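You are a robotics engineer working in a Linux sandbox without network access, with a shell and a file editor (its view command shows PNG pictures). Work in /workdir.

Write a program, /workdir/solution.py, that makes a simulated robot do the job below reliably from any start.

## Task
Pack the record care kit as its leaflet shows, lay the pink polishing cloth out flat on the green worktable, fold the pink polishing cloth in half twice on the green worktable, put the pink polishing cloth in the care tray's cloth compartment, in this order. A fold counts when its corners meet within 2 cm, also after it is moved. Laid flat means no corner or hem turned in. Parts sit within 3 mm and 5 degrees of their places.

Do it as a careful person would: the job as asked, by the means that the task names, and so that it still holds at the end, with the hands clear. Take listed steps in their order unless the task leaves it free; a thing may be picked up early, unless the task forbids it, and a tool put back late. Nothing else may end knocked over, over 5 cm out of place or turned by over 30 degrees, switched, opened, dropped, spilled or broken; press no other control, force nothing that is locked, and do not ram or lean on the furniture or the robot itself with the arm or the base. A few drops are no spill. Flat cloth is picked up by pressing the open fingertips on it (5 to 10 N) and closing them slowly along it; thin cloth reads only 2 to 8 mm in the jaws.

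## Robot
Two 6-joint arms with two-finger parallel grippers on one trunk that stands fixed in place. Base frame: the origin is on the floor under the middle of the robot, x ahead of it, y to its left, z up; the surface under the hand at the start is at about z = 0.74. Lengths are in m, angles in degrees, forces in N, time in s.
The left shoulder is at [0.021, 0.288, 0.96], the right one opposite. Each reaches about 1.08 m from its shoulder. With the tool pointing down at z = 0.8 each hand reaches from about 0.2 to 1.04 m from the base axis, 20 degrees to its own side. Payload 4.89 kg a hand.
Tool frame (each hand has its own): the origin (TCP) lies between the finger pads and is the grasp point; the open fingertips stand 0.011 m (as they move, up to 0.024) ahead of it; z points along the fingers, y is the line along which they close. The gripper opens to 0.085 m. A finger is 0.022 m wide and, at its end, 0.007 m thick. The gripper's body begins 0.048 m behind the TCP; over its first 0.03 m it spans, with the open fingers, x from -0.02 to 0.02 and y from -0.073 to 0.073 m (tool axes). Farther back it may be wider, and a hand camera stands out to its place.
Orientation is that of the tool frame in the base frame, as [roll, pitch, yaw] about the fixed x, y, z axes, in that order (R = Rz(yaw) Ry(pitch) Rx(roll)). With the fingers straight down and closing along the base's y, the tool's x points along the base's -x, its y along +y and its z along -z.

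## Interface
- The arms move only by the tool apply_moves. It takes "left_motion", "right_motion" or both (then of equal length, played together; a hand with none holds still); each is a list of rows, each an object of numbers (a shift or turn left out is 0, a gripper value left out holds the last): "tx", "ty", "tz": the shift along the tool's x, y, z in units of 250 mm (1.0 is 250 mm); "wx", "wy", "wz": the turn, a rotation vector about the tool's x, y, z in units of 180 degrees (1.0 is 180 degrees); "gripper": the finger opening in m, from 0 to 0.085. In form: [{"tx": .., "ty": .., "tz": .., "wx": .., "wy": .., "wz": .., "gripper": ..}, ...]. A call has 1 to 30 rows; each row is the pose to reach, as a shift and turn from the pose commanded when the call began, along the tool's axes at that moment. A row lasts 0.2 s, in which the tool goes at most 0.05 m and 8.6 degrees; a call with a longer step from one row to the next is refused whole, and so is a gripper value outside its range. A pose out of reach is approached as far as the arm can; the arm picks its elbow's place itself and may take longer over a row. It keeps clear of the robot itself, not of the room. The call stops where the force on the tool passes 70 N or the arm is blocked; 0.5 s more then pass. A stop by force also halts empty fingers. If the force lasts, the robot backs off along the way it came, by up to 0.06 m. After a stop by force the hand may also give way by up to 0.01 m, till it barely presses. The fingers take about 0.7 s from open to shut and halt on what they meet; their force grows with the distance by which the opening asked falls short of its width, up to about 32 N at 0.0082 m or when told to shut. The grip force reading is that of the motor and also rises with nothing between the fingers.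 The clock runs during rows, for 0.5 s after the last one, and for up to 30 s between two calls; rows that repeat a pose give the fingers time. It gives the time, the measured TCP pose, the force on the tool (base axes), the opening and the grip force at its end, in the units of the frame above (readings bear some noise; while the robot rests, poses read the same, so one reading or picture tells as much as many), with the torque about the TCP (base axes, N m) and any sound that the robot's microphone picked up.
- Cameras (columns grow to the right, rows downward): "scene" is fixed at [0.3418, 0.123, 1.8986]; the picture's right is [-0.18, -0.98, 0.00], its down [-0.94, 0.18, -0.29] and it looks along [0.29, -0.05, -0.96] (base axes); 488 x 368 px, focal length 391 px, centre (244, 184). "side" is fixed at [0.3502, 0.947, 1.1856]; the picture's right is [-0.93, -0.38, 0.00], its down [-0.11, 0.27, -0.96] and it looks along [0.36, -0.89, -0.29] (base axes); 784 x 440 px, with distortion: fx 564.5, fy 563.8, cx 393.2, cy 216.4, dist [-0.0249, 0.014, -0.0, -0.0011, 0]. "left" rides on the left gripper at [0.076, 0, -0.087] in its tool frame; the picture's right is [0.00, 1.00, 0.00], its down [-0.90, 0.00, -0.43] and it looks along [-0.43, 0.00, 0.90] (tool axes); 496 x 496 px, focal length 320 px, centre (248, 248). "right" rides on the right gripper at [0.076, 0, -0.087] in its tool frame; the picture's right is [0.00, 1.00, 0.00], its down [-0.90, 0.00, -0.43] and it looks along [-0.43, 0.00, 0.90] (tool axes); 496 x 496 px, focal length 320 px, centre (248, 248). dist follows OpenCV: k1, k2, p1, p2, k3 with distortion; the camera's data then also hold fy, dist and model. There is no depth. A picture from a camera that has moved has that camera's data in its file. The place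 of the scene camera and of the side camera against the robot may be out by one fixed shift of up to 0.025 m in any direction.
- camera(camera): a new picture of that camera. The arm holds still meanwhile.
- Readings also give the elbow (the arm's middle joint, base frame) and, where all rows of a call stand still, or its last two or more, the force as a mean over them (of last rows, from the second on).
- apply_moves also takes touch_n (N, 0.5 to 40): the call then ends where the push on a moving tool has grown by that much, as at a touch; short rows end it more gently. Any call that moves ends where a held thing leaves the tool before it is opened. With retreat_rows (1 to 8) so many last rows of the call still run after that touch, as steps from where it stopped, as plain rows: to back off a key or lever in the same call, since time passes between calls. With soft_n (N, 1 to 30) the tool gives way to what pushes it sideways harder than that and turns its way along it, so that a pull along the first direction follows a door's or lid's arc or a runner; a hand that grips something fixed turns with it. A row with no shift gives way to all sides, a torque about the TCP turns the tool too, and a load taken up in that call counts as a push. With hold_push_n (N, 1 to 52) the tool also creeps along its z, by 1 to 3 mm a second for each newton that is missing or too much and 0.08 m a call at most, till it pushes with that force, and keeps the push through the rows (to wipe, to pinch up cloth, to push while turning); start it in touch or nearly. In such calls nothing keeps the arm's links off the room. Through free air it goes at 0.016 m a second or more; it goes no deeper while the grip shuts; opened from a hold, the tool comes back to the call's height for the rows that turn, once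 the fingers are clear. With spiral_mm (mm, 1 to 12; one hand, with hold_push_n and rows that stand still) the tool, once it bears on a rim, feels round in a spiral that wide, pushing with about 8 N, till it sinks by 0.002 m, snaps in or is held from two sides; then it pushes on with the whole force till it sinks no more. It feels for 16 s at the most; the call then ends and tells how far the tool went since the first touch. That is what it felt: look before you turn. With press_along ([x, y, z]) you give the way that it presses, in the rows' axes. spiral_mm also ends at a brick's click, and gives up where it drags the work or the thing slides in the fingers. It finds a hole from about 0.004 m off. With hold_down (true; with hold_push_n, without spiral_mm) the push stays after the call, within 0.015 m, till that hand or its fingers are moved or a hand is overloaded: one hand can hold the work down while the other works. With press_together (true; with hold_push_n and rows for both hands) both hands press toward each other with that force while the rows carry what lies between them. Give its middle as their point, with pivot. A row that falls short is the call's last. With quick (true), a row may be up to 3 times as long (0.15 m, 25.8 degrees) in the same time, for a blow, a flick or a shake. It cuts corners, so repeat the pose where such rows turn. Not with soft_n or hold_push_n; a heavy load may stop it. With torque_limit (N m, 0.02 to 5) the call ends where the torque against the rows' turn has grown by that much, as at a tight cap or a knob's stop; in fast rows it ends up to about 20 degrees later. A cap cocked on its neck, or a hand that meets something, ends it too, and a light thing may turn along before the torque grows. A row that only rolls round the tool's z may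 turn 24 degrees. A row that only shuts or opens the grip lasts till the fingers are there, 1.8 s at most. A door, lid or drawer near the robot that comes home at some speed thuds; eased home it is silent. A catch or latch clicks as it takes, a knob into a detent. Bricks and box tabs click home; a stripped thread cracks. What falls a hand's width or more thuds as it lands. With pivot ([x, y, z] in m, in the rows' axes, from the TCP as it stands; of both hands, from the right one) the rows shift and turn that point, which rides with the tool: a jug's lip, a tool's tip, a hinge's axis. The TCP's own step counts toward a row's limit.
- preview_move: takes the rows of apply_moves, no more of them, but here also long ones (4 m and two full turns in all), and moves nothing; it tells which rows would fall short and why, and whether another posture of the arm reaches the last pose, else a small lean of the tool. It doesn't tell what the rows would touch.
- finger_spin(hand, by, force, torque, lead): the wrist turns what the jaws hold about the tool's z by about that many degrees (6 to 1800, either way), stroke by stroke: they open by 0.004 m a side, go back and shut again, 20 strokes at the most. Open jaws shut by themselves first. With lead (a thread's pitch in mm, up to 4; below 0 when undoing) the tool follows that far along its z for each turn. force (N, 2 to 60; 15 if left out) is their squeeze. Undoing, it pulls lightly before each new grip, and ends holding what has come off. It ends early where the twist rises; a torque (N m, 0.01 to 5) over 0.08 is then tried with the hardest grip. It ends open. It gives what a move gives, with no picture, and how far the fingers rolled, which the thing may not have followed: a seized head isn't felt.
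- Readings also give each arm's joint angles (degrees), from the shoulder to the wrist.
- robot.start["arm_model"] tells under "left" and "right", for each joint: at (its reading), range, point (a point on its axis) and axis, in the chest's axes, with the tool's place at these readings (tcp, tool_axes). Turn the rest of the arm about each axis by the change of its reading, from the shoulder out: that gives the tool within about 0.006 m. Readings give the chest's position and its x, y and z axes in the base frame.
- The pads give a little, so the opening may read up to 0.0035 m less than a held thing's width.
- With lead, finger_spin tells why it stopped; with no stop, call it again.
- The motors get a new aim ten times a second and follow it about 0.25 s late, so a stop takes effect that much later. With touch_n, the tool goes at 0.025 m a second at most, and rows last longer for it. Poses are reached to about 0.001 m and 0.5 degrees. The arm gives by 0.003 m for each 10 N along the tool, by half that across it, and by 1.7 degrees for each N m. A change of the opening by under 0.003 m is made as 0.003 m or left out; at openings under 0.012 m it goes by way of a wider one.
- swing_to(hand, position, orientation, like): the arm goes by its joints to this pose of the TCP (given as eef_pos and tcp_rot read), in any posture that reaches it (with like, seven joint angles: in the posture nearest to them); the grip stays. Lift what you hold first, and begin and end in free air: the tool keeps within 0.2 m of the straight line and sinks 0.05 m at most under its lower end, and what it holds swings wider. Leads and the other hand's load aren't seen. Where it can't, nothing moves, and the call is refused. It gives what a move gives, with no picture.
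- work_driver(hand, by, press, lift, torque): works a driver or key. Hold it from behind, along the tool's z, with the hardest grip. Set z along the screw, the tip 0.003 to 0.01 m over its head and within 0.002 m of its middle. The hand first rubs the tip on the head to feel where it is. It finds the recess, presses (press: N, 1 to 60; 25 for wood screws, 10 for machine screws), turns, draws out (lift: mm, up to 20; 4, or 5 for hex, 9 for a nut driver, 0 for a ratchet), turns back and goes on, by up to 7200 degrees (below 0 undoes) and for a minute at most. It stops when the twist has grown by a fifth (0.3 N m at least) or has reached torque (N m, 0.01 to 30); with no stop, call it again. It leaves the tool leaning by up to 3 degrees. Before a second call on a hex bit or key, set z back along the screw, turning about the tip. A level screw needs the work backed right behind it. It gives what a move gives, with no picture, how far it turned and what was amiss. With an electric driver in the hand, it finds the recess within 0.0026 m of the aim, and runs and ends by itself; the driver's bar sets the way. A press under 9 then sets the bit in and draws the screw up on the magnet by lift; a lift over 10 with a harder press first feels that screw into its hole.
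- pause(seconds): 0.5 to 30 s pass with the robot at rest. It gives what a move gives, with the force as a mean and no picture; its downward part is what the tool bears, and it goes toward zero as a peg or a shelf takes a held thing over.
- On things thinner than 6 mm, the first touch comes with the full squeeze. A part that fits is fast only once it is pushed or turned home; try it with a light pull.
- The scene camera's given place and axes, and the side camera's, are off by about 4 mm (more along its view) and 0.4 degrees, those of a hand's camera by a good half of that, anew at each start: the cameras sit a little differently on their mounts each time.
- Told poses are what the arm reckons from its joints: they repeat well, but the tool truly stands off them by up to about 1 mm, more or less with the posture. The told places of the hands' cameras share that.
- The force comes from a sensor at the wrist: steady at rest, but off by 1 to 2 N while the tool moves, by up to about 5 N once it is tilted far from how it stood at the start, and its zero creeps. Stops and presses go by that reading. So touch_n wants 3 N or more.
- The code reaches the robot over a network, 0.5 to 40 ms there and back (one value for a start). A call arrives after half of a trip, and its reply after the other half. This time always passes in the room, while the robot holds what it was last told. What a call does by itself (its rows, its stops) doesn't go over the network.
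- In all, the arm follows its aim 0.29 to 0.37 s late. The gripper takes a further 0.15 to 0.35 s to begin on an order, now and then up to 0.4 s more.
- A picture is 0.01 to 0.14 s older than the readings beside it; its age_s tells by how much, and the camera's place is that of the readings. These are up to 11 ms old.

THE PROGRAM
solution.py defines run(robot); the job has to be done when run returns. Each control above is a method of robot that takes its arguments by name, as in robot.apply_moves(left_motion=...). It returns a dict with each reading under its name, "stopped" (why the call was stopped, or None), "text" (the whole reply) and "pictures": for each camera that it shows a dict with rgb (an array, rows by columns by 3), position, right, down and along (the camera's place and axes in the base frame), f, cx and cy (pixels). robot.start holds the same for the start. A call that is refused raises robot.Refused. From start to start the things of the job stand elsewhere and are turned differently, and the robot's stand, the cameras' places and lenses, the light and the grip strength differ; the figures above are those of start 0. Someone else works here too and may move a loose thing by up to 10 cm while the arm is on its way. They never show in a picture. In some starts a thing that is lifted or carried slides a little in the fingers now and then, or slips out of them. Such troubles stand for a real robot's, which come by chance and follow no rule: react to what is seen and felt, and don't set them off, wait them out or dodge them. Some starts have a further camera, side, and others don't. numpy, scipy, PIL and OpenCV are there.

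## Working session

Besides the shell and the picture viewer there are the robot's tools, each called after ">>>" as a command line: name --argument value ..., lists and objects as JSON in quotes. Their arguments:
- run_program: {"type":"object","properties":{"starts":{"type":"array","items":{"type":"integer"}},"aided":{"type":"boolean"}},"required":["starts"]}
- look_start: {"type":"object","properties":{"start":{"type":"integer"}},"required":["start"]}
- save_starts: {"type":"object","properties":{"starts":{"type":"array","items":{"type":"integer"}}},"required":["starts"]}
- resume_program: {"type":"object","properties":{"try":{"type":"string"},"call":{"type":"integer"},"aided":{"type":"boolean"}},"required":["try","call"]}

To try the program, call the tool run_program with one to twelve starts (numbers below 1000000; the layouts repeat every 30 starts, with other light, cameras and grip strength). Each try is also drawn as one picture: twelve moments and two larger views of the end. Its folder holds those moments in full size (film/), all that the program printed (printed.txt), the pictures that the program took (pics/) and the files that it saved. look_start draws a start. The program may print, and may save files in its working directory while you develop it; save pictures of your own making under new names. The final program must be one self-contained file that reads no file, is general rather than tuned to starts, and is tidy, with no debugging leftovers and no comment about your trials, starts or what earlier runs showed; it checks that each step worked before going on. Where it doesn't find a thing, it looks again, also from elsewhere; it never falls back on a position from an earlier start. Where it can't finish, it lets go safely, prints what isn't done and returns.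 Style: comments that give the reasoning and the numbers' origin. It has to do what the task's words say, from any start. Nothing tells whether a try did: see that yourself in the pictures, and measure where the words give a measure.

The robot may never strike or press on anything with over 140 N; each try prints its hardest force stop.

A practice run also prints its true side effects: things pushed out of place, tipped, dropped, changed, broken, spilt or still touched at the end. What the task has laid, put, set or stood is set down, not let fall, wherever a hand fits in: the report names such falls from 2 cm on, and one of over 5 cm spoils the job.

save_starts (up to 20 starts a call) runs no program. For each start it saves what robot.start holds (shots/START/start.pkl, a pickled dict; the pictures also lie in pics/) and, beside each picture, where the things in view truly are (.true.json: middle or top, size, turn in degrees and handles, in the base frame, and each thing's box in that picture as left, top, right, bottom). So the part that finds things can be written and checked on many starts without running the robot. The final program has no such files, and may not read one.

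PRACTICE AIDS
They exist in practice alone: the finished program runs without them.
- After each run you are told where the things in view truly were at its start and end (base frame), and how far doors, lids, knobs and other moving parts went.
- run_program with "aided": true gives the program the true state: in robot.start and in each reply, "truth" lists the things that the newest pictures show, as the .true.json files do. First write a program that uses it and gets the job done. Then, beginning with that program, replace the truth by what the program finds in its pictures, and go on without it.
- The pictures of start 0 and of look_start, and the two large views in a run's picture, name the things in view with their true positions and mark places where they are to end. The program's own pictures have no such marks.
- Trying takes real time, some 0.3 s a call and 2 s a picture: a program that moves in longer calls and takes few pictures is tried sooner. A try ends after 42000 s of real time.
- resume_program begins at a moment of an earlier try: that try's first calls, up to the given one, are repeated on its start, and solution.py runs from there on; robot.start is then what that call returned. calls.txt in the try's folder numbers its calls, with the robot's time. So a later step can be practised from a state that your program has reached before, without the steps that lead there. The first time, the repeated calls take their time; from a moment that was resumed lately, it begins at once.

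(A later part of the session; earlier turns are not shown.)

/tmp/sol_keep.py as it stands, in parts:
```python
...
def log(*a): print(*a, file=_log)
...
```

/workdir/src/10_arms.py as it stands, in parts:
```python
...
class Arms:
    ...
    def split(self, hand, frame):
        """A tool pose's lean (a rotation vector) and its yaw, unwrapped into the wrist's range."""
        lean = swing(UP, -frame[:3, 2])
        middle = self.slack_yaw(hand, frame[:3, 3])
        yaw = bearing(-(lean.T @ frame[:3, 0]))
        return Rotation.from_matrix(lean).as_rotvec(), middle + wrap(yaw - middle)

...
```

View /tmp/m.png

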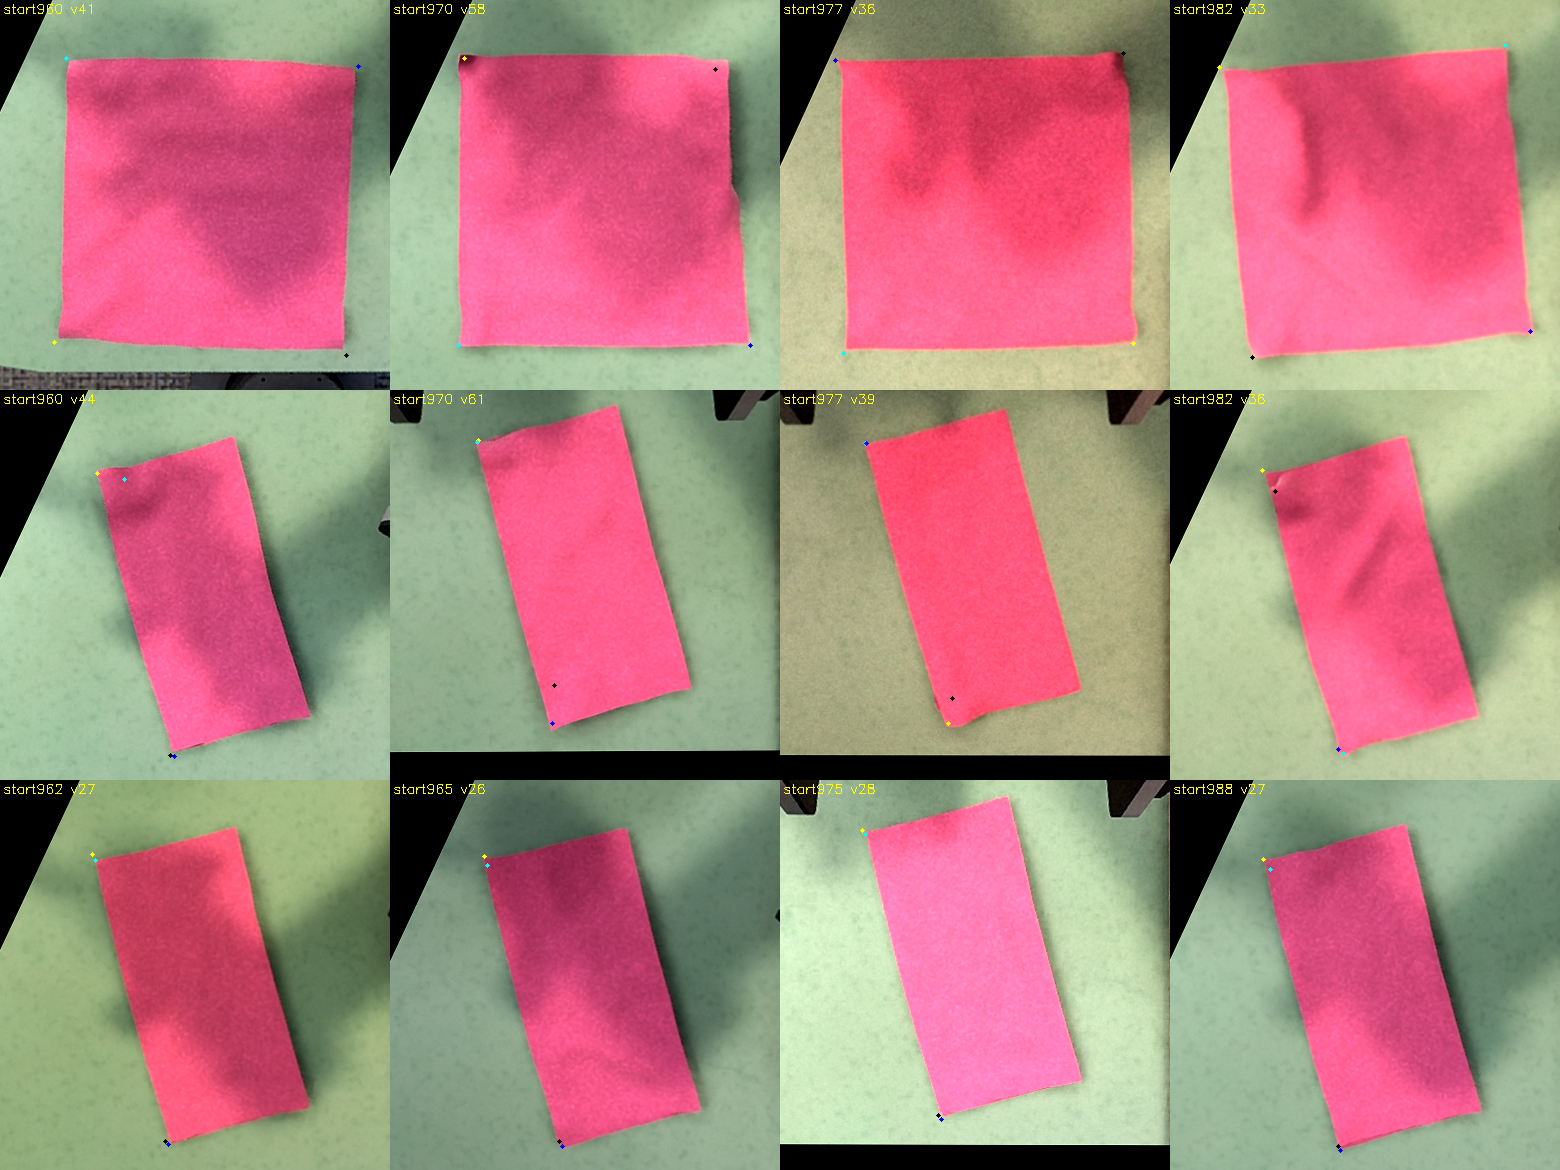

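```bash
cd /workdir; cat dev/fl.sh; for s in 960 970 977 982 965 972 962; do echo "== $s"; python - $s <<'EOF'
import sys,re
out=[];n=0
for l in open(f'/workdir/runs/071_start{sys.argv[1]}/log.txt'):
    if 'pic v' in l: n=int(l.split()[2][1:])
    if l.startswith('CLOTH see'): last=(n,l.split('open ')[1].split()[0])
    if l.startswith('  OUT'): out.append('[v%d %s a%s]'%(*last,re.search(r'area (\S+)',l)[1][:4]))
    if l.startswith('> ') and l.split()[1] in('spread','pull','smooth','fold_once','fold_twice','stow'): out.append(l.split()[1])
    if l.startswith('> draw'): out.append('hang' if 'True' in l else '')
    if l.startswith('< spread') and 'False' in l: out.append('MISS')
    if l.startswith('< take') and 'False' in l: out.append('notake')
    if l.startswith('< pull') and 'False' in l: out.append('x')
    if l.startswith('  GRIP'): out.append('('+' '.join(l.split()[1:4])+')')
print(' '.join(out))
EOF
done
```

```text
#!/bin/bash
# fl.sh RUN: the fold story
grep -E "^CLOTH (see|hanging|before|after|end|wiped|taken)|OUT|^> |PINCH|FOLDED|VAR|stopped|SHORT|GIVEUP|CRASH|Error|DONE|^< (drape|take).*False" /workdir/runs/$1/log.txt | sed -E "s/real [0-9]+\///; s/; the commanded pose.*//; s/\('[lr]'.*//; s/^CLOTH //; s/ (True|False) [0-9]+,[0-9-]+:.*//" | cut -c1-150
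== 960
[v18 0.26 a0.23] pull  [v20 0.46 a0.44] spread (l:0/25 r:3/35 233) [v23 0.73 a0.73] spread (l:1/10 r:2/12 232) [v27 0.94 a0.93] smooth [v28 1.0 a0.98] spread (l:0/9 r:3/1 233) [v31 0.97 a0.94] smooth [v32 0.99 a0.99] spread (l:1/19 r:2/10 233) [v36 0.88 a0.86] smooth [v37 0.93 a0.92] spread (l:0/7 r:3/7 233) [v40 0.91 a0.90] smooth [v41 1.0 a0.99] fold_once (l:1/100 r:3/106 233) [v44 0.51 a0.51] fold_twice [v49 0.27 a0.26] stow [v53 0.29 a0.28] [v55 0.29 a0.31] pull x pull x pull x pull x pull x pull hang [v57 0.24 a0.23] pull hang [v59 0.24 a0.23] spread (l:0/7 r:3/84 156) [v62 0.3 a0.28] pull hang [v64 0.32 a0.30] pull hang [v66 0.43 a0.42] spread (l:1/9 r:0/18 120) [v69 0.37 a0.35]
== 970
[v18 0.25 a0.23] pull  [v20 0.31 a0.31] spread (l:3/14 r:2/45 147) [v23 0.68 a0.67] spread (l:0/21 r:1/24 186) [v26 0.77 a0.76] spread (l:3/2 r:2/25 182) [v29 0.74 a0.73] spread (l:1/166 r:1/20 184) MISS [v33 0.53 a0.51] pull x pull hang [v35 0.44 a0.43] spread (l:1/12 r:3/70 233) [v38 0.46 a0.45] spread (l:0/26 r:3/5 213) [v41 0.88 a0.88] smooth [v42 0.95 a0.95] spread (l:1/8 r:2/16 217) [v45 0.88 a0.87] smooth [v46 0.94 a0.94] spread (l:0/26 r:3/5 222) [v49 0.9 a0.90] smooth [v50 0.95 a0.95] spread (l:1/4 r:2/10 233) [v53 0.91 a0.89] smooth [v54 0.93 a0.93] spread (l:0/23 r:3/6 218) [v57 0.89 a0.89] smooth [v58 0.96 a0.95] fold_once (l:0/108 r:3/108 227) [v61 0.51 a0.51] fold_twice [v66 0.27 a0.26] stow [v70 0.26 a0.27]
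== 977
[v18 0.33 a0.32] pull  [v20 0.36 a0.33] spread (l:2/31 r:3/1 202) [v23 0.93 a0.91] smooth [v24 0.98 a0.97] spread (l:1/18 r:0/3 232) [v27 0.92 a0.92] smooth [v28 0.94 a0.92] spread (l:1/7 r:0/4 223) [v31 0.86 a0.86] smooth [v32 0.93 a0.92] spread (l:2/7 r:3/1 232) [v35 0.96 a0.96] smooth [v36 0.99 a0.99] fold_once (l:1/112 r:0/104 235) [v39 0.51 a0.50] fold_twice [v44 0.27 a0.25] stow [v48 0.26 a0.27]
== 982
[v18 0.32 a0.30] pull  [v20 0.71 a0.70] spread  MISS [v23 0.41 a0.41] pull hang [v25 0.51 a0.50] spread (l:3/25 r:2/14 210) [v28 0.93 a0.93] smooth [v29 0.98 a0.98] spread (l:0/12 r:1/18 215) [v32 0.91 a0.89] smooth [v33 0.98 a0.97] fold_once (l:3/106 r:2/110 231) [v36 0.51 a0.50] fold_twice [v41 0.27 a0.25] stow [v45 0.27 a0.27]
== 965
[v18 0.32 a0.31] pull  [v20 0.81 a0.80] spread (l:1/16 r:2/15 234) [v23 0.98 a0.97] fold_once (l:0/111 r:3/111 235) [v26 0.52 a0.51] fold_twice [v31 0.28 a0.26] [v32 0.28 a0.26] pull hang [v34 0.27 a0.27] spread (l:0/32 r:0/140 119) [v37 0.3 a0.29] pull  [v39 0.34 a0.32] spread (l:0/16 r:2/23 233) [v42 0.38 a0.36] pull  [v44 0.38 a0.36] pull hang [v47 0.39 a0.35] spread (l:2/14 r:3/63 137) [v50 0.45 a0.44] pull hang [v52 0.52 a0.52] spread (l:3/13 r:1/9 233) [v55 0.44 a0.44] pull  [v57 0.57 a0.58] spread (l:0/70 r:1/11 232) [v60 0.51 a0.50] spread (l:0/44 r:1/11 232) [v64 0.63 a0.62]
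== 972
[v21 0.3 a0.28] pull  [v23 0.66 a0.63] spread (l:0/23 r:3/7 232) [v26 0.94 a0.93] smooth [v27 0.98 a0.97] smooth [v28 1.0 a0.98] fold_once (l:0/109 r:3/103 236) [v31 0.51 a0.50] fold_twice [v36 0.27 a0.26] stow [v40 0.26 a0.26]
== 962
[v18 0.3 a0.28] pull  [v20 0.79 a0.78] spread (l:1/8 r:2/3 234) [v23 0.98 a0.96] smooth [v24 1.0 a0.98] fold_once (l:0/109 r:3/110 232) [v27 0.52 a0.51] fold_twice [v32 0.27 a0.26] stow [v36 0.26 a0.26]
```

```bash
cd /workdir; ls; ls src dev; wc -l src/*.py
```

```text
__pycache__
dev
log.txt
pics
runs
shots
solution.py
src
src_v034
src_v035
src_v037
src_v040
src_v046
src_v049
src_v054
src_v055
src_v056
src_v057
src_v058
src_v059
src_v060
src_v070
start0
t1.py
t2.py
dev:
R.sh
base0.py
base1.py
build.sh
c0.py
c1.py
c2.py
c3.py
c4.py
c5.py
c6.py
cf.py
cg.py
ch.py
cl.sh
colstat.py
coltab.py
cq.py
crop.py
cs.py
cx.py
d2.py
de.py
dl.py
e1.py
e2.py
e3.py
e4.py
e5.py
e6.py
e7.py
e8.py
f1.py
f2.py
f2.sh
f3.py
f4.py
fl.sh
flat.py
fp.py
g1.py
g10.py
g11.py
g2.py
g3.py
g4.py
g5.py
g6.py
g7.py
g8.py
g9.py
gp.py
gs.py
h1.py
h2.py
h3.py
hang.py
idx.py
ins.py
k0.py
k1.py
k2.py
k3.py
k4.py
k5.py
k6.py
left.py
lg.sh
lib.py
log.txt
m1.py
md.py
mkq.py
mkstate.py
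mock.py
mock2.py
mock3.py
mont.py
mounts.pkl
n1.py
n2.py
ov.py
ov.sh
ov2.py
p1.py
p2.py
pc.py
pk.py
prof.py
q0.py
q1.py
qs.py
r0.py
r1.py
r2.py
raw.py
res.sh
rs.sh
s1.py
sh.py
shim.py
sl.py
state.py
state2.py
sv.py
trace.py
tray_fit.py
tv.py
util.py
v1.py
wb.py
x1.py
x10.py
x11.py
x12.py
x2.py
x3.py
x4.py
x5.py
x6.py
x7.py
x8.py
x9.py
zh.py
zs.py
zz.py

src:
00_head.py
10_arms.py
18_colour.py
20_view.py
25_kit.py
30_shape.py
32_parts.py
40_fit.py
42_tray.py
44_search.py
50_bench.py
55_pack.py
60_outline.py
62_hands.py
64_flatten.py
66_fold.py
68_stow.py
90_run.py
    94 src/00_head.py
   152 src/10_arms.py
    68 src/18_colour.py
   157 src/20_view.py
    36 src/25_kit.py
   124 src/30_shape.py
    30 src/32_parts.py
    32 src/40_fit.py
    94 src/42_tray.py
   185 src/44_search.py
   167 src/50_bench.py
   380 src/55_pack.py
   137 src/60_outline.py
   279 src/62_hands.py
   228 src/64_flatten.py
   168 src/66_fold.py
   104 src/68_stow.py
    34 src/90_run.py
  2469 total
```

```bash
cd /workdir; cat src/60_outline.py src/62_hands.py
```

```text
# ------------------------------------------------------------------------------------------------
# Seeing the cloth
# ------------------------------------------------------------------------------------------------

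CLOTH_SIDE = 0.255

# A pointed place of the outline: where its flanks meet, its bisector (pointing off the cloth), its angle,
# the chance that it is one of the cloth's four own corners, and how far round the outline it lies.
Corner = collections.namedtuple("Corner", "tip out angle chance run")


def left_of(vector):
    return np.stack([-vector[..., 1], vector[..., 0]], -1)


def pink_in(view):
    red, green, blue = np.moveaxis(view.smooth + 10, -1, 0)
    return (red > 1.3 * green) & (blue > 0.95 * green) & (red > 1.15 * blue) & (view.clear > 0)


class Outline:
    """The outline of the pink cloth in a view, as points 1 mm apart, anticlockwise on a level plane.

    The cloth is plain, and neither hems nor layers show on it, so all is read from this outline.
    """

    def __init__(self, view, pixels, z):
        self.view, self.z = view, z
        points = view.on_plane(pixels, z)[:, :2]
        self.area = cv2.contourArea(points.astype(np.float32), oriented=True)
        order = slice(None, None, 1 if self.area > 0 else -1)
        points, self.area = points[order], abs(self.area)
        real = view.sample(cv2.erode(view.clear, np.ones((7, 7)), borderValue=0), pixels[order]) > 0.99
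        points = ndimage.gaussian_filter1d(points, 1.0, axis=0, mode="wrap")
        run = np.concatenate([[0], np.cumsum(dist(points[1:], points[:-1]))])
        marks = np.arange(0, run[-1], 0.001)
        self.points = np.column_stack([np.interp(marks, run, values) for values in points.T])
        self.real = np.interp(marks, run, real) > 0.99      # false along the fingers and the picture's border
        self.middle = (self.points.min(0) + self.points.max(0)) / 2

    @classmethod
    def find(cls, view, z=TABLE_Z + 0.002):
        """The largest pink patch in the view, or None. The kit's red and purple parts are far smaller."""
        pink = ndimage.binary_opening(ndimage.binary_fill_holes(pink_in(view)), iterations=1)
        borders, _ = cv2.findContours(pink.astype(np.uint8), cv2.RETR_EXTERNAL, cv2.CHAIN_APPROX_NONE)
        outlines = [cls(view, border[:, 0].astype(float), z) for border in borders if len(border) > 100]
        return max((outline for outline in outlines if outline.area > 0.003), key=lambda o: o.area, default=None)

    def flank(self, index, way):
        """The 30 mm that leave that point: their middle, their direction, and two signs of a fold there.

        A hem lies flat. A fold is round, so its rim has another sheen than the rest and shades the table.
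        """
        points = self.points.take(index + way * np.arange(5, 30), 0, mode="wrap")
        middle = points.mean(0)
        direction = np.linalg.svd(points - middle, full_matrices=False)[2][0]
        direction *= np.sign(direction @ (points[-1] - points[0]))

        def colour(first, last):
            strip = points[3:, None] + way * left_of(direction) * np.arange(first, last + 1)[:, None] / 1000
            pixels = self.view.project(np.insert(strip, 2, self.z, axis=2))
            return np.log(self.view.sample(self.view.smooth, pixels) + 10).mean(1)

        sheen = abs(np.median((colour(3, 5) - colour(10, 16)) @ [1, -1, 0]))
        return middle, direction, sheen, np.median((colour(-22, -14) - colour(-6, -3)).mean(1))

    def corners(self):
        """The pointed places of the outline."""
        back, ahead = (unit(np.roll(self.points, shift, 0) - self.points) for shift in (18, -18))
        bend = np.degrees(np.arctan2((left_of(-back) * ahead).sum(1), (-back * ahead).sum(1)))
        seen = ndimage.minimum_filter1d(self.real, 41, mode="wrap")
        found = []
        for index in np.flatnonzero((bend == ndimage.maximum_filter1d(bend, 31, mode="wrap")) & (bend > 35) & seen):
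            (p, q), (a, b), sheens, shades = zip(self.flank(index, -1), self.flank(index, 1))
            angle, out = angle_between(a, b), -unit(a + b)
            near = self.points.take(index + np.arange(-10, 11), 0, mode="wrap")
            tip = near[(near @ out).argmax()]
            if 30 < angle < 150:
                crossing = p + a * ((q - p) @ left_of(b)) / (a @ left_of(b))
                tip = crossing if dist(crossing, tip) < 0.005 else tip
            # Where a fold ends in a hem the angle is 90 degrees or more, so the sharper, the likelier a corner.
            # The weights are a logistic fit to some 700 labelled points.
            odds = np.exp(1.65 - 0.037 * max(angle, 60) - 0.79 * np.log(max(sheens) + 0.01) - 4.7 * max(max(shades), 0))
            found.append(Corner(tip, out, angle, odds / (1 + odds), index / 1000))
        return found

    def between(self, a, b):
        """The shorter way along the outline from one corner to another."""
        return abs(wrap(a.run - b.run, len(self.points) / 1000))

    def quad(self):
        """The four outermost points, anticlockwise, for a cloth that lies as a rectangle."""
        box = cv2.boxPoints(cv2.minAreaRect((1000 * self.points).astype(np.float32)))
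        outward = toward(bearing(box[1] - box[0]) + 45 + 90 * np.arange(4)).T
        tips = self.points[(self.points @ outward.T).argmax(0)]
        return tips + 0.0015 * outward       # blur rounds off that much

    def tip(self, out):
        """That one of these four which points that way."""
        return self.quad()[(self.quad() @ out).argmax()]

    def axis(self, near):
        """The direction of that pair of its sides which runs nearest to the given one."""
        sides = np.roll(self.quad(), -1, 0) - self.quad()
        ways = unit([sides[0] - sides[2], sides[1] - sides[3], sides[2] - sides[0], sides[3] - sides[1]])
        return ways[(ways @ near).argmax()]

    def edge(self, out):
        """The middle of the side that faces that way: its outermost point within a finger's width.

        A rolled corner or a ripple shortens the side at one end, so the middle is taken from the nearest
        chord behind it that has the cloth's full length.
        """
        outward, along = self.points @ out, self.points @ left_of(out)
        chords = {depth: along[abs(outward.max() - outward - depth) < 0.003] for depth in np.arange(0.02, 0.11, 0.01)}
        depth = min((depth for depth in chords if len(chords[depth])),
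                    key=lambda depth: abs(np.ptp(chords[depth]) - CLOTH_SIDE) + 0.03 * depth)
        middle = (chords[depth].min() + chords[depth].max()) / 2
        return middle * left_of(out) + out * outward[abs(along - middle) < 0.011].max()

    def prong(self, near):
        """What sticks out farthest across a heap's length, on the side that is nearer to that point."""
        middle = self.points.mean(0)
        across = np.linalg.svd(self.points - middle, full_matrices=False)[2][1]
        across *= np.sign(across @ (near - middle))
        tip = self.points[(self.points @ across).argmax()]
        return min(self.corners() + [None], key=lambda corner: dist(corner.tip, tip) if corner else 0.02) \
            or Corner(tip, across, 180, 0.0, 0.0)

    def spans(self):
        """Its extent along its two axes, the smaller first."""
        return np.sort([np.ptp(self.points @ self.axis(way)) for way in np.eye(2)])

    def sides(self):
        return dist(self.quad(), np.roll(self.quad(), -1, 0))


# ------------------------------------------------------------------------------------------------
# Handling cloth
# ------------------------------------------------------------------------------------------------

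AHEAD, LEFT = np.eye(2)
SIDES = {"left": LEFT, "right": -LEFT}
ASIDE = {"left": tool([0.42, 0.62, 1.02]), "right": tool([0.45, -0.30, 1.02])}
LIGHT_PRESS = 7.0                   # the middle of what the job's notes give for a pinch
FIRM_PRESS = 17.0
CLOSING_STEP = 0.012
GIVE = 0.00038                      # per newton: the arm's 0.3 mm, and a little for pads and cloth

# A way to take the cloth: the tool's pose with its fingertips on the ground, and the opening it starts from.
Pinch = collections.namedtuple("Pinch", "frame opening")


def level(vector, z=0.0):
    return np.array([*vector[:2], z])


def tip_of(frame):
    return apply(frame, [0, 0, fingertip(0.0)])


def with_tip(point, yaw=0.0, lean=(0.0, 0.0)):
    """Like tool(), but with the shut fingertips at the point."""
    frame = tool(np.zeros(3), yaw, lean)
    return shifted(frame, point - tip_of(frame))


def pinch_at(point, yaw, opening, lean, ground):
    rotation = tool(np.zeros(3), yaw, lean)[:3, :3]
    rise = abs(rotation[2, :2]) @ [0.011, opening / 2 + 0.007]
    return Pinch(pose(level(point, ground + rise) - rotation[:, 2] * fingertip(opening), rotation), opening)


def closing(gaps):
    """The openings to ask for, to pass through these gaps; one under 12 mm would go by way of a wider one."""
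    return list(gaps[1:] * (gaps[1:] > 0.012))


def trailing(length, drag, low=0.006):
    """Marks for laying down a cloth that hangs that far, and dragging it on by that much.

    A cloth dragged over the ground sags so that it spans about 1 - height^2 of its length. On that
    parabola it stays taut: its lower edge trails instead of being tucked under, and it doesn't arch.
    """
    return [(low + (length - low) * height, (length + drag - 0.012) * (1 - height ** 2))
            for height in np.linspace(1, 0, 11)] + [(low, length + drag)]


class ClothHands:
    """Looks at the cloth, takes it, lays it and lets it go."""

    def __init__(self, bench):
        self.bench, self.arms = bench, bench.arms
        self.plan = Plan((0.15, -0.30), (1.15, 0.80), 0.005)
        self.bare = None            # the cells of the plan where nothing but the cloth lies on the table
        self.far_x = None           # where the shelf begins
        self.spot = None            # the middle of the place where the cloth is laid out
        self.place = None           # where it was last seen or laid

    def rise(self):
        # An arm that is folded up close to the trunk only comes free forward.
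        for ahead in (0.0, 0.06):
            low = {hand: at_height(shifted(frame, level(ahead * AHEAD)), SAFE_Z)
                   for hand, frame in self.arms.aim.items() if frame[2, 3] < SAFE_Z - 0.005}
            if low:
                self.arms.move(**low)

    def aside(self, hand):
        """Out of the other hand's way and view. If that one bars the way, it goes first."""
        for mover in (hand, OTHER[hand], hand):
            if dist(self.arms.aim[hand][:3, 3], ASIDE[hand][:3, 3]) > 0.05:
                self.arms.travel(**{mover: ASIDE[mover]})

    def view_of(self, point, height, stances=(("right", 0), ("right", -115), ("left", 0), ("left", 90))):
        """A view from above by the first hand and yaw that reach; the right camera is the calibrated one."""
        for hand, yaw in stances:
            frame = overlook(point, height, yaw)
            if self.arms.stretch(hand, frame) < FULL_STRETCH:
                break
        self.rise()
        self.aside(OTHER[hand])
        self.arms.travel(grip={hand: WIDE_OPEN}, **{hand: frame})
        return self.bench.look(hand)

    def survey(self):
        """Map the bare table left of the tray, and choose a spot with room that both hands reach."""
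        bare = np.zeros(self.plan.shape, bool)
        for point in ((0.55, 0.10), (0.70, 0.25), (0.66, 0.46)):
            view = self.view_of(point, 0.46, [("left", 90)])
            image, seen = self.plan.straighten(view, np.maximum(view.odds("table"), pink_in(view)), TABLE_Z)
            bare |= seen & (image > 0.5)
            cloth = Outline.find(view)
            self.place = cloth.middle if cloth else self.place
        self.bare = ndimage.binary_opening(ndimage.binary_fill_holes(ndimage.binary_closing(bare, iterations=2)),
                                           iterations=3)
        if not self.bare.any():
            raise GiveUp("no bare table was found for the cloth")
        # The shelf overhangs the table's far edge by 50 mm.
        self.far_x = self.plan.points[self.bare][:, 0].max() - 0.06
        free = self.bare & (self.plan.points[..., 0] < self.far_x - 0.03)
        for part, frame in self.bench.places().items():
            # A hand's camera sticks out by 0.1 m, low enough to meet a bottle.
            free &= dist(self.plan.points, part.middle(frame)[:2]) > part.radius + 0.07 * (part.height > 0.05)
        room = ndimage.distance_transform_cdt(np.pad(free, 1))[1:-1, 1:-1] * self.plan.cell
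        # 50 mm all round the flat cloth is enough. Of such places the one toward the right arm is taken.
        merit = 10 * np.minimum(room, CLOTH_SIDE / 2 + 0.05) - dist(self.plan.points, [0.58, 0.0])
        self.spot = self.plan.place(np.unravel_index(merit.argmax(), merit.shape))

    def see(self, heights=(0.40, 0.44, 0.48), z=TABLE_Z + 0.002):
        """The cloth's whole outline. If it isn't where it was, the table is searched."""
        aims = [self.spot + shift for shift in ([0, 0], [0.15, 0.2], [-0.1, 0.2], [0, -0.3], [0, -0.6])]
        for aim in aims if self.place is None else [self.place] + aims:
            for height in heights:
                aim = np.array([np.clip(aim[0], 0.42, min(self.far_x - 0.12, 0.86)), aim[1]])
                cloth = Outline.find(self.view_of(aim, height), z)
                if cloth is None:
                    break
                aim = self.place = cloth.middle
                if cloth.real.all():
                    break
            if cloth is not None:
                return cloth
        raise GiveUp("the cloth was not found")

    def ground_at(self, point):
        """The height of what lies under the cloth there."""
        if outside(TRAY_SIZE, apply(inverse(self.bench.tray), level(point))) < 0:
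            return POCKET_FLOOR
        return TABLE_Z if self.plan.read(self.bare, point) > 0.5 else BOARD_Z

    def is_clear(self, hand, frame, opening):
        """Whether the arm reaches this pose, and the hand there is clear of all but the table and the cloth."""
        points = apply(frame, hand_points(opening)) + 0.005 * UP
        low = points[points[:, 2] < BOARD_Z, :2]
        return (self.arms.stretch(hand, frame) < FULL_STRETCH and dist(frame[:2, 3], self.arms.axis[hand]) > 0.29
                and all(self.plan.read(self.bare, point) > 0.5 for point in low[::5])
                and points[:, 0].max() < self.far_x and self.bench.clearance(points) > 0.003)

    def pinches(self, hand, yaw, ways, roll=(0.0, 0.0), ground=TABLE_Z):
        """A pinch for each (point, opening), leaning along the pads if reach or room ask for it; or None."""
        for lean in (0, 8, -8, 16, -16, 24, -24):
            pinches = [pinch_at(point, yaw, opening, roll + lean * toward(yaw), ground) for point, opening in ways]
            if all(self.is_clear(hand, *pinch) for pinch in pinches):
                return pinches
        return None

    def reaching(self, hand, point, yaw, lean=(0.0, 0.0)):
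        """The pose with the fingertips at the point, leaning toward the arm's shoulder as far as its reach needs."""
        for angle in range(0, 42, 2):
            frame = with_tip(point, yaw, lean + angle * unit(self.arms.axis[hand] - point[:2]))
            if self.arms.stretch(hand, frame) < FULL_STRETCH - 0.01:
                break
        return frame

    def yaws_for(self, hand, point, yaw, goal, turn):
        """Those of the jaws' two like yaws from which the wrist can go on to the goal, turning that much."""
        slack, slack_later = self.arms.slack_yaw(hand, point), self.arms.slack_yaw(hand, goal)
        options = slack + wrap(yaw + np.array([0, 180]) - slack)
        return [option for option in options
                if max(abs(option - slack), abs(option + turn - slack_later)) < WRIST_RANGE - 10]

    def tip(self, hand):
        return tip_of(self.arms.aim[hand])

    def yaw(self, hand):
        return self.arms.split(hand, self.arms.aim[hand])[1]

    def lean(self, hand):
        return -left_of(np.degrees(self.arms.split(hand, self.arms.aim[hand])[0][:2]))

    def holds(self, *hands):
        """Empty jaws shut to 0.4 mm or less; cloth keeps them 0.7 mm apart or more."""
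        return all(0.0006 < self.arms.gap(hand) < 0.016 for hand in hands)

    def approach(self, **pinches):
        """Bring the hands over these pinches; a hand that has none makes way."""
        self.rise()
        if len(pinches) == 1:
            self.aside(OTHER[next(iter(pinches))])
        else:
            # A hand that is over the cloth makes way first, so that the two come in from their own sides.
            self.arms.travel(**{hand: shifted(pinches[hand].frame, level(0.08 * SIDES[hand], 0.16)) for hand in HANDS})
        return self.arms.travel(grip={hand: pinch.opening for hand, pinch in pinches.items()},
                                **{hand: shifted(pinch.frame, 0.10 * UP) for hand, pinch in pinches.items()})

    def set_down(self, **pinches):
        """Lower the open fingertips till they all but touch."""
        def above(hand, height):
            return shifted(pinches[hand].frame, height * UP)

        return (self.arms.move(grip={hand: pinch.opening for hand, pinch in pinches.items()}, settle=2,
                               **{hand: above(hand, 0.03) for hand in pinches})
                and self.arms.play({hand: [above(hand, height) for height in (0.015, 0.006, 0.003, 0.003)]
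                                    for hand in pinches}))

    def lift(self, hands, height):
        return self.arms.move(settle=1, **{hand: shifted(self.arms.pose(hand), height * UP) for hand in hands})

    def press(self, hands, force):
        """Bear down steadily, by aiming as much lower as the arm gives. hold_push_n hunts at such forces."""
        for _ in range(3):
            missing = {hand: force - self.arms.force(hand)[2] for hand in hands}
            if max(map(abs, missing.values())) > 2.0:
                self.arms.play({hand: [shifted(self.arms.aim[hand], -GIVE * missing[hand] * UP)] * 3
                                for hand in hands}, sprung=True)

    def close(self, hands, firmly=False, drift=(0.0, 0.0)):
        """Press with the open fingertips, and close them in steps.

        Pressed firmly, a lower layer is gathered as much as the upper one. With a drift, the hand follows
        the closing that way, so that the finger on that side stays where it is.
        """
        # Cloth that slides from under a finger ends the call, so it is taken up again where it stopped.
        for _ in range(3):
            if firmly:
                self.press(hands, FIRM_PRESS)
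            count = max(5, round(max(map(self.arms.gap, hands)) / CLOSING_STEP * (2 if any(drift) else 1)))
            tracks, steps = {}, {}
            for hand in hands:
                gaps = np.linspace(self.arms.gap(hand), 0, count + 1)
                steps[hand] = [None] * 3 + closing(gaps)
                tracks[hand] = [self.arms.aim[hand]] * (3 + count)
                if firmly or any(drift):
                    # The fingers begin a row later than the arm, and their tips advance as they close.
                    steps[hand] += [None] * 3
                    tracks[hand] = [shifted(self.arms.aim[hand], level((gaps[0] - gap) / 2 * np.array(drift),
                                                                       firmly * 0.6 * (fingertip(gap) - fingertip(gaps[0]))))
                                    for gap in np.pad(np.maximum(gaps, 0.006), (3, 2), "edge")]
            self.arms.play(tracks, steps, **{"sprung": True} if firmly else {"hold_push_n": LIGHT_PRESS})
            if not self.arms.reply["stopped"]:
                break
        # Friction on the table may stall the fingers; they finish as the hand comes off it.
        self.lift(hands, 0.010)

    def take(self, drift=(0.0, 0.0), **choices):
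        """Each hand tries its list of pinches till it has cloth; tell whether all then have."""
        if not all(choices.values()) or not self.approach(**{hand: pinches[0] for hand, pinches in choices.items()}):
            return False
        for pinches in zip(*choices.values()):
            empty = {hand: pinch for hand, pinch in zip(choices, pinches) if not self.holds(hand)}
            if self.set_down(**empty):
                self.close(empty, drift=drift)
            if self.holds(*choices):
                return True
        return False

    def drape(self, hands, way, marks, lean=0.0, ground=TABLE_Z, **pace):
        """Lower what hangs from the hands while they move that way, so that it lies out behind them.

        The marks give the fingertips' height over the ground and the way they have gone by then.
        A hand that is lower than the other stays that much lower.
        """
        tracks, top = {}, max(self.tip(hand)[2] for hand in hands)
        for hand in hands:
            start, yaw = self.tip(hand) + (ground - top) * UP, self.yaw(hand)
            splay = left_of(way) * (self.lean(hand) @ left_of(way))
            tracks[hand] = [self.reaching(hand, start + level(way * run, height), yaw, splay + lean * way)
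                            for height, run in marks]
        return self.arms.move(**{"step": 0.035, **pace}, **tracks) and self.holds(*hands)

    def unpinch(self, hands, opening):
        """Open the fingers while they press, which draws the pinched pleat flat again."""
        openings = [None] * 3 + list(np.linspace(0.016, opening, 4))
        self.arms.play({hand: [backed_off(self.arms.aim[hand], fingertip(gap or 0.0) - fingertip(0.0)) for gap in openings]
                        for hand in hands}, {hand: openings for hand in hands}, hold_push_n=4.0)

    def let_go(self, *hands):
        """Open close over the ground, and draw the fingers out along their length."""
        for _ in range(4):
            heights = {hand: self.tip(hand)[2] - self.ground_at(self.tip(hand)[:2]) for hand in hands if self.holds(hand)}
            high = {hand: shifted(self.arms.aim[hand], (0.015 - height) * UP) for hand, height in heights.items() if height > 0.028}
            if high:
                self.arms.move(step=0.025, **high)
        self.arms.set_grip(**{hand: max(self.arms.gap(hand), 0.022) for hand in hands})
        self.arms.move(step=0.025, **{hand: backed_off(self.arms.aim[hand], 0.05) for hand in hands})
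```

```bash
cd /workdir; cat src/64_flatten.py
```

```text
# ------------------------------------------------------------------------------------------------
# Laying the cloth flat
# ------------------------------------------------------------------------------------------------

# A corner pinch's distance behind the tip, and its opening. Astride the corner, the fingers stand on the
# table and buckle up all that lies between them. On top of it, they gather the upper layer alone.
ASTRIDE, ON_TOP = (0.013, 0.060), (0.028, 0.046)
HANG_Z = TABLE_Z + 0.34             # from here the cloth hangs free, whichever points are held
HEM_APART = CLOTH_SIDE - 0.022       # the fingertips' distance with a hem just straight between them
# The hands' heights and ways as they lay the spread cloth down, one pair a row. They start briskly, so that the
# lower corners swing back before they land and aren't run over; they end slowly, so that the cloth isn't thrown.
SWEEP = ((0.225, 0.085), (0.175, 0.165), (0.125, 0.215), (0.100, 0.242), (0.075, 0.266), (0.050, 0.287),
         (0.025, 0.304), (0.006, 0.317), (0.006, 0.330))
FLATTEN_ROUNDS = 36

# For each hand its pinches and its final yaw, and the way in which the hands move as they lay the cloth down.
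Spread = collections.namedtuple("Spread", "pinches yaws way")


def lies_flat(cloth, share=0.955):
    """Whether the outline has that share of the cloth's area, its sides' length and four square corners.

    Ripples take up to 5 % off the area, a hem turned in by a finger's width 8 %. A corner turned in
    leaves two blunt ones, and hems that are rolled toward a corner make it pointed.
    """
    square = [corner.tip for corner in cloth.corners() if 60 < corner.angle < 110]
    return (cloth.area > share * CLOTH_SIDE ** 2 and cloth.sides().min() > (share - 0.005) * CLOTH_SIDE
            and all(any(dist(tip, point) < 0.008 for tip in square) for point in cloth.quad()))


class Flattener(ClothHands):
    """Opens the cloth by hanging it from two corners and dragging it down onto the table."""

    def __init__(self, bench):
        super().__init__(bench)
        self.tried = []             # places where the hands have just been; other corners go before these
        self.untouched = True       # whether the cloth still lies as it was found
        self.stuck = False          # whether the last spreading opened the cloth no further

    @property
    def landing(self):
        """Where a corner is drawn to: the spot's corner nearest to the right arm."""
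        return self.spot - [0.10, 0.09]

    def worth(self, corner):
        return corner.chance * 0.4 ** sum(dist(corner.tip, point) < 0.04 for point in self.tried)

    def facing(self, corner):
        return unit(self.landing - corner.tip) @ corner.out

    def pairs(self, cloth, corners):
        """Pairs of corners with their worth as the two ends of a hem, best first."""
        rated = []
        for a, b in itertools.combinations(corners, 2):
            apart = dist(a.tip, b.tip) / CLOTH_SIDE
            # A hem in sight is no longer than the cloth's side; hung by a diagonal, the cloth stays doubled.
            fit = 0.04 if apart > 1.06 else apart ** 1.5 * (1.0 if cloth.between(a, b) < 1.07 * CLOTH_SIDE else 0.15)
            if apart > 0.35:
                rated.append((self.worth(a) * self.worth(b) * fit, a, b))
        return sorted(rated, key=lambda entry: -entry[0])

    def pinches_for(self, hand, corner, yaw):
        ways = (ON_TOP, ASTRIDE) if self.stuck and corner.angle > 75 else (ASTRIDE, ON_TOP)
        fingers = [corner.tip - 0.016 * corner.out + side * left_of(corner.out) for side in (-0.035, 0.035)]
        return self.pinches(hand, yaw, [(corner.tip - depth * corner.out, opening) for depth, opening in ways],
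                            ground=max(map(self.ground_at, fingers)))

    def hanging(self, way, apart, yaws, z):
        """Both hands' poses over the end of the spot from which the cloth is laid that way."""
        middle = self.spot + 0.015 * AHEAD - way * (CLOTH_SIDE / 2 + 0.055)
        return {hand: self.reaching(hand, level(middle + SIDES[hand] * apart / 2, z), yaws[hand]) for hand in HANDS}

    def plan_spread(self, cloth, **corners):
        """How to spread the cloth by these two corners, or None if the arms can't take them."""
        across = corners["left"].tip - corners["right"].tip
        apart, heading = np.linalg.norm(across), bearing(across)
        # The wrists meet unless the right hand is well beside the left arm, or far behind the left hand.
        beside = heading - bearing(corners["left"].tip - self.arms.axis["left"])
        if heading > 120 or apart < np.interp(beside, (25, 40, 65), (0.235, 0.20, 0.14), left=1):
            return None
        # The cloth stays on the side of the hem where it lies now, so that its corners aren't turned over.
        way = AHEAD * np.sign((cloth.points.mean(0) - corners["right"].tip) @ left_of(across))
        pinches, yaws = {}, {}
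        for hand, side in SIDES.items():
            corner = corners[hand]
            turn = 90 - heading + wrap(bearing(way + side) - bearing(corner.out) - 90 + heading)
            for yaw in self.yaws_for(hand, corner.tip, bearing(-corner.out), self.spot + CLOTH_SIDE / 2 * side, turn):
                camera_between = toward(yaw) @ unit(across) * side[1] > 0.3
                if not pinches.get(hand) and (apart > 0.21 or not camera_between):
                    pinches[hand], yaws[hand] = self.pinches_for(hand, corner, yaw), yaw + turn
            if not pinches.get(hand) or self.ground_at(corner.tip) > TABLE_Z:
                return None
        return Spread(pinches, yaws, way)

    def spread(self, pinches, yaws, way):
        """Lift two corners, draw them apart till the cloth is taut, and lay it down; tell whether that went well."""
        def apart():
            return dist(*map(self.tip, HANDS))

        taut_z, laid = TABLE_Z + CLOTH_SIDE + 0.03, False
        if not self.take(**pinches):
            self.tried += [pinches[hand][0].frame[:2, 3] for hand in HANDS if not self.holds(hand)]
        elif self.lift(HANDS, 0.12) and self.arms.move(**self.hanging(way, apart() - 0.01, yaws, HANG_Z)):
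            taut = not self.arms.move(step=0.005, options={"touch_n": 3}, **self.hanging(way, HEM_APART, yaws, HANG_Z))
            laid = (self.holds(*HANDS) and self.arms.move(**self.hanging(way, apart() - 0.005 * taut, yaws, taut_z))
                    and self.drape(HANDS, way, SWEEP, step=0.13, turn=20.0, settle=1, options={"quick": True}))
        if laid:
            self.unpinch(HANDS, 0.050)
            self.place, self.tried = self.spot, [self.tip(hand)[:2] for hand in HANDS]
        # If one hand has lost its corner on the way, the other lays the cloth out alone.
        holding = [hand for hand in HANDS if self.holds(hand)]
        if len(holding) == 1 and self.tip(holding[0])[2] > TABLE_Z + 0.05:
            self.let_go(OTHER[holding[0]])
            self.arms.move(**{OTHER[holding[0]]: at_height(self.arms.aim[OTHER[holding[0]]], SAFE_Z + 0.1)})
            self.aside(OTHER[holding[0]])
            self.draw(holding[0], self.yaw(holding[0]), hang=True)
        else:
            self.let_go(*HANDS)
        return laid

    def slack_way(self, cloth):
        """The direction, toward the spot, of that middle line which ripples have shortened more."""
        way = min(map(cloth.axis, (AHEAD, LEFT)), key=lambda out: (cloth.edge(out) - cloth.edge(-out)) @ out)
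        return way if way @ (self.spot - cloth.middle) > 0 else -way

    def smooth(self, cloth, way, length=0.035):
        """Drag the cloth on under the open fingertips, by the middle of the hem that faces that way.

        A hem sags between the hands that hold its ends, and that leaves a ridge behind it.
        """
        out = cloth.axis(way)
        hem = cloth.edge(out) - 0.005 * out
        for hand in sorted(HANDS, key=lambda hand: abs(dist(hem, self.arms.axis[hand]) - 0.65)):
            ends = self.pinches(hand, wrap(bearing(out), 180), [(hem, WIDE_OPEN), (hem + length * out, WIDE_OPEN)])
            if ends and self.approach(**{hand: ends[0]}) and self.set_down(**{hand: ends[0]}):
                self.press([hand], LIGHT_PRESS)
                self.arms.move(step=0.007, options={"sprung": True},
                               **{hand: shifted(self.arms.aim[hand], level(length * out))})
                self.lift([hand], 0.03)
                return

    def draw(self, hand, yaw, hang):
        """Bring the held corner to the landing with the rest trailing behind, low or after hanging it free."""
        start = self.spot + [0.12, 0.11 if hand == "left" else -0.02] if hang else self.tip(hand)[:2]
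        way = unit(self.landing - start)
        path = [shifted(self.arms.aim[hand], 0.06 * UP), self.reaching(hand, level(start, HANG_Z), yaw)] if hang else []
        path += [self.reaching(hand, level(self.landing - back * way, TABLE_Z + z), yaw)
                 for back, z in ((0.03, 0.02), (0.0, 0.006))]
        if self.arms.move(step=0.035, **{hand: path}):
            self.place, self.tried = self.landing - 0.13 * way, [self.landing]
        else:
            self.tried.append(start)
        self.let_go(hand)

    def pull(self, corner):
        """Draw one corner to where the right hand has room for it; tell whether a hand could get at it.

        Dragged outward over the table, the cloth unrolls. A corner that faces elsewhere would be dragged
        over the heap, so then the cloth is hung up and laid down afresh.
        """
        away = self.landing - corner.tip
        hang = np.linalg.norm(away) < 0.08 or self.facing(corner) < -0.45 or self.ground_at(corner.tip) > TABLE_Z
        turn = wrap(bearing(-AHEAD - LEFT if hang else away) - bearing(corner.out))
        for hand in HANDS:
            for yaw in self.yaws_for(hand, corner.tip, bearing(-corner.out), self.landing, turn):
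                pinches = self.pinches_for(hand, corner, yaw)
                if not pinches:
                    continue
                if self.take(**{hand: pinches}):
                    self.draw(hand, yaw + turn, hang)
                else:
                    self.tried.append(corner.tip)
                    self.let_go(hand)
                return True
        return False

    def choose_spread(self, cloth, pulled):
        """The plan for the best pair of corners that the arms can take. After a pull any fair pair will do."""
        pairs = self.pairs(cloth, cloth.corners())
        plans = (self.plan_spread(cloth, left=left, right=right) for worth, a, b in pairs
                 if worth >= (0.15 if pulled else 0.4) * pairs[0][0] for left, right in ((a, b), (b, a)))
        return next(filter(None, plans), None)

    def pull_best(self, cloth):
        """Pull the most promising corner that a hand can get at, or else the middle of a side.

        A cloth that was let fall lies in pleats along the heap's length; drawn across them, it opens most.
        """
        corners = sorted(cloth.corners(), key=lambda corner: -self.worth(corner) * (1.3 + self.facing(corner)))
        if self.untouched:
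            corners, self.untouched = [cloth.prong(self.landing)] + corners, False
        blunt = [Corner(cloth.edge(out), out, 180, 0.0, 0.0) for out in (-AHEAD, LEFT, -LEFT, AHEAD)]
        if not any(map(self.pull, corners + blunt)):
            raise GiveUp("no hand gets at the cloth")

    def lay_flat(self):
        """Work at the cloth till it lies flat, and return its outline."""
        share, misses, last, laid_toward = 0.0, 0, None, None
        for round_number in range(FLATTEN_ROUNDS):
            cloth = self.see()
            # Much handling leaves creases that don't lie down again, so a little more is allowed for them.
            if lies_flat(cloth, np.interp(round_number, (5, 14), (0.955, 0.93))):
                return cloth
            before, share = share, cloth.area / CLOTH_SIDE ** 2
            self.stuck = not self.stuck and share < 1.1 * before < 0.7
            # Hands and fingers need 25 mm of bare table round a corner, so an open cloth is kept off the board.
            crowding = self.spot[1] - CLOTH_SIDE / 2 - cloth.points[:, 1].min()
            if last == "spread" and share > 0.82 or last == "pull" and share > 0.88:
                self.smooth(cloth, laid_toward if last == "spread" else self.slack_way(cloth))
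                last = "smooth"
                continue
            if last != "shift" and share > 0.6 and 0.012 < crowding < 0.07:
                self.smooth(cloth, LEFT, crowding + 0.015)
                last = "shift"
                continue
            # A heap hides its hems, so it is drawn out first; so is a cloth that twice wouldn't be spread.
            pulled = last in ("pull", "shift")
            plan = self.choose_spread(cloth, pulled) if misses < 2 and (pulled or share > 0.45) else None
            if plan is None:
                self.pull_best(cloth)
                misses, last = 0, "pull"
            elif self.spread(*plan):
                misses, last, laid_toward = 0, "spread", plan.way
            else:
                misses, last = misses + 1, "miss"
        raise GiveUp("the cloth could not be laid flat")
```

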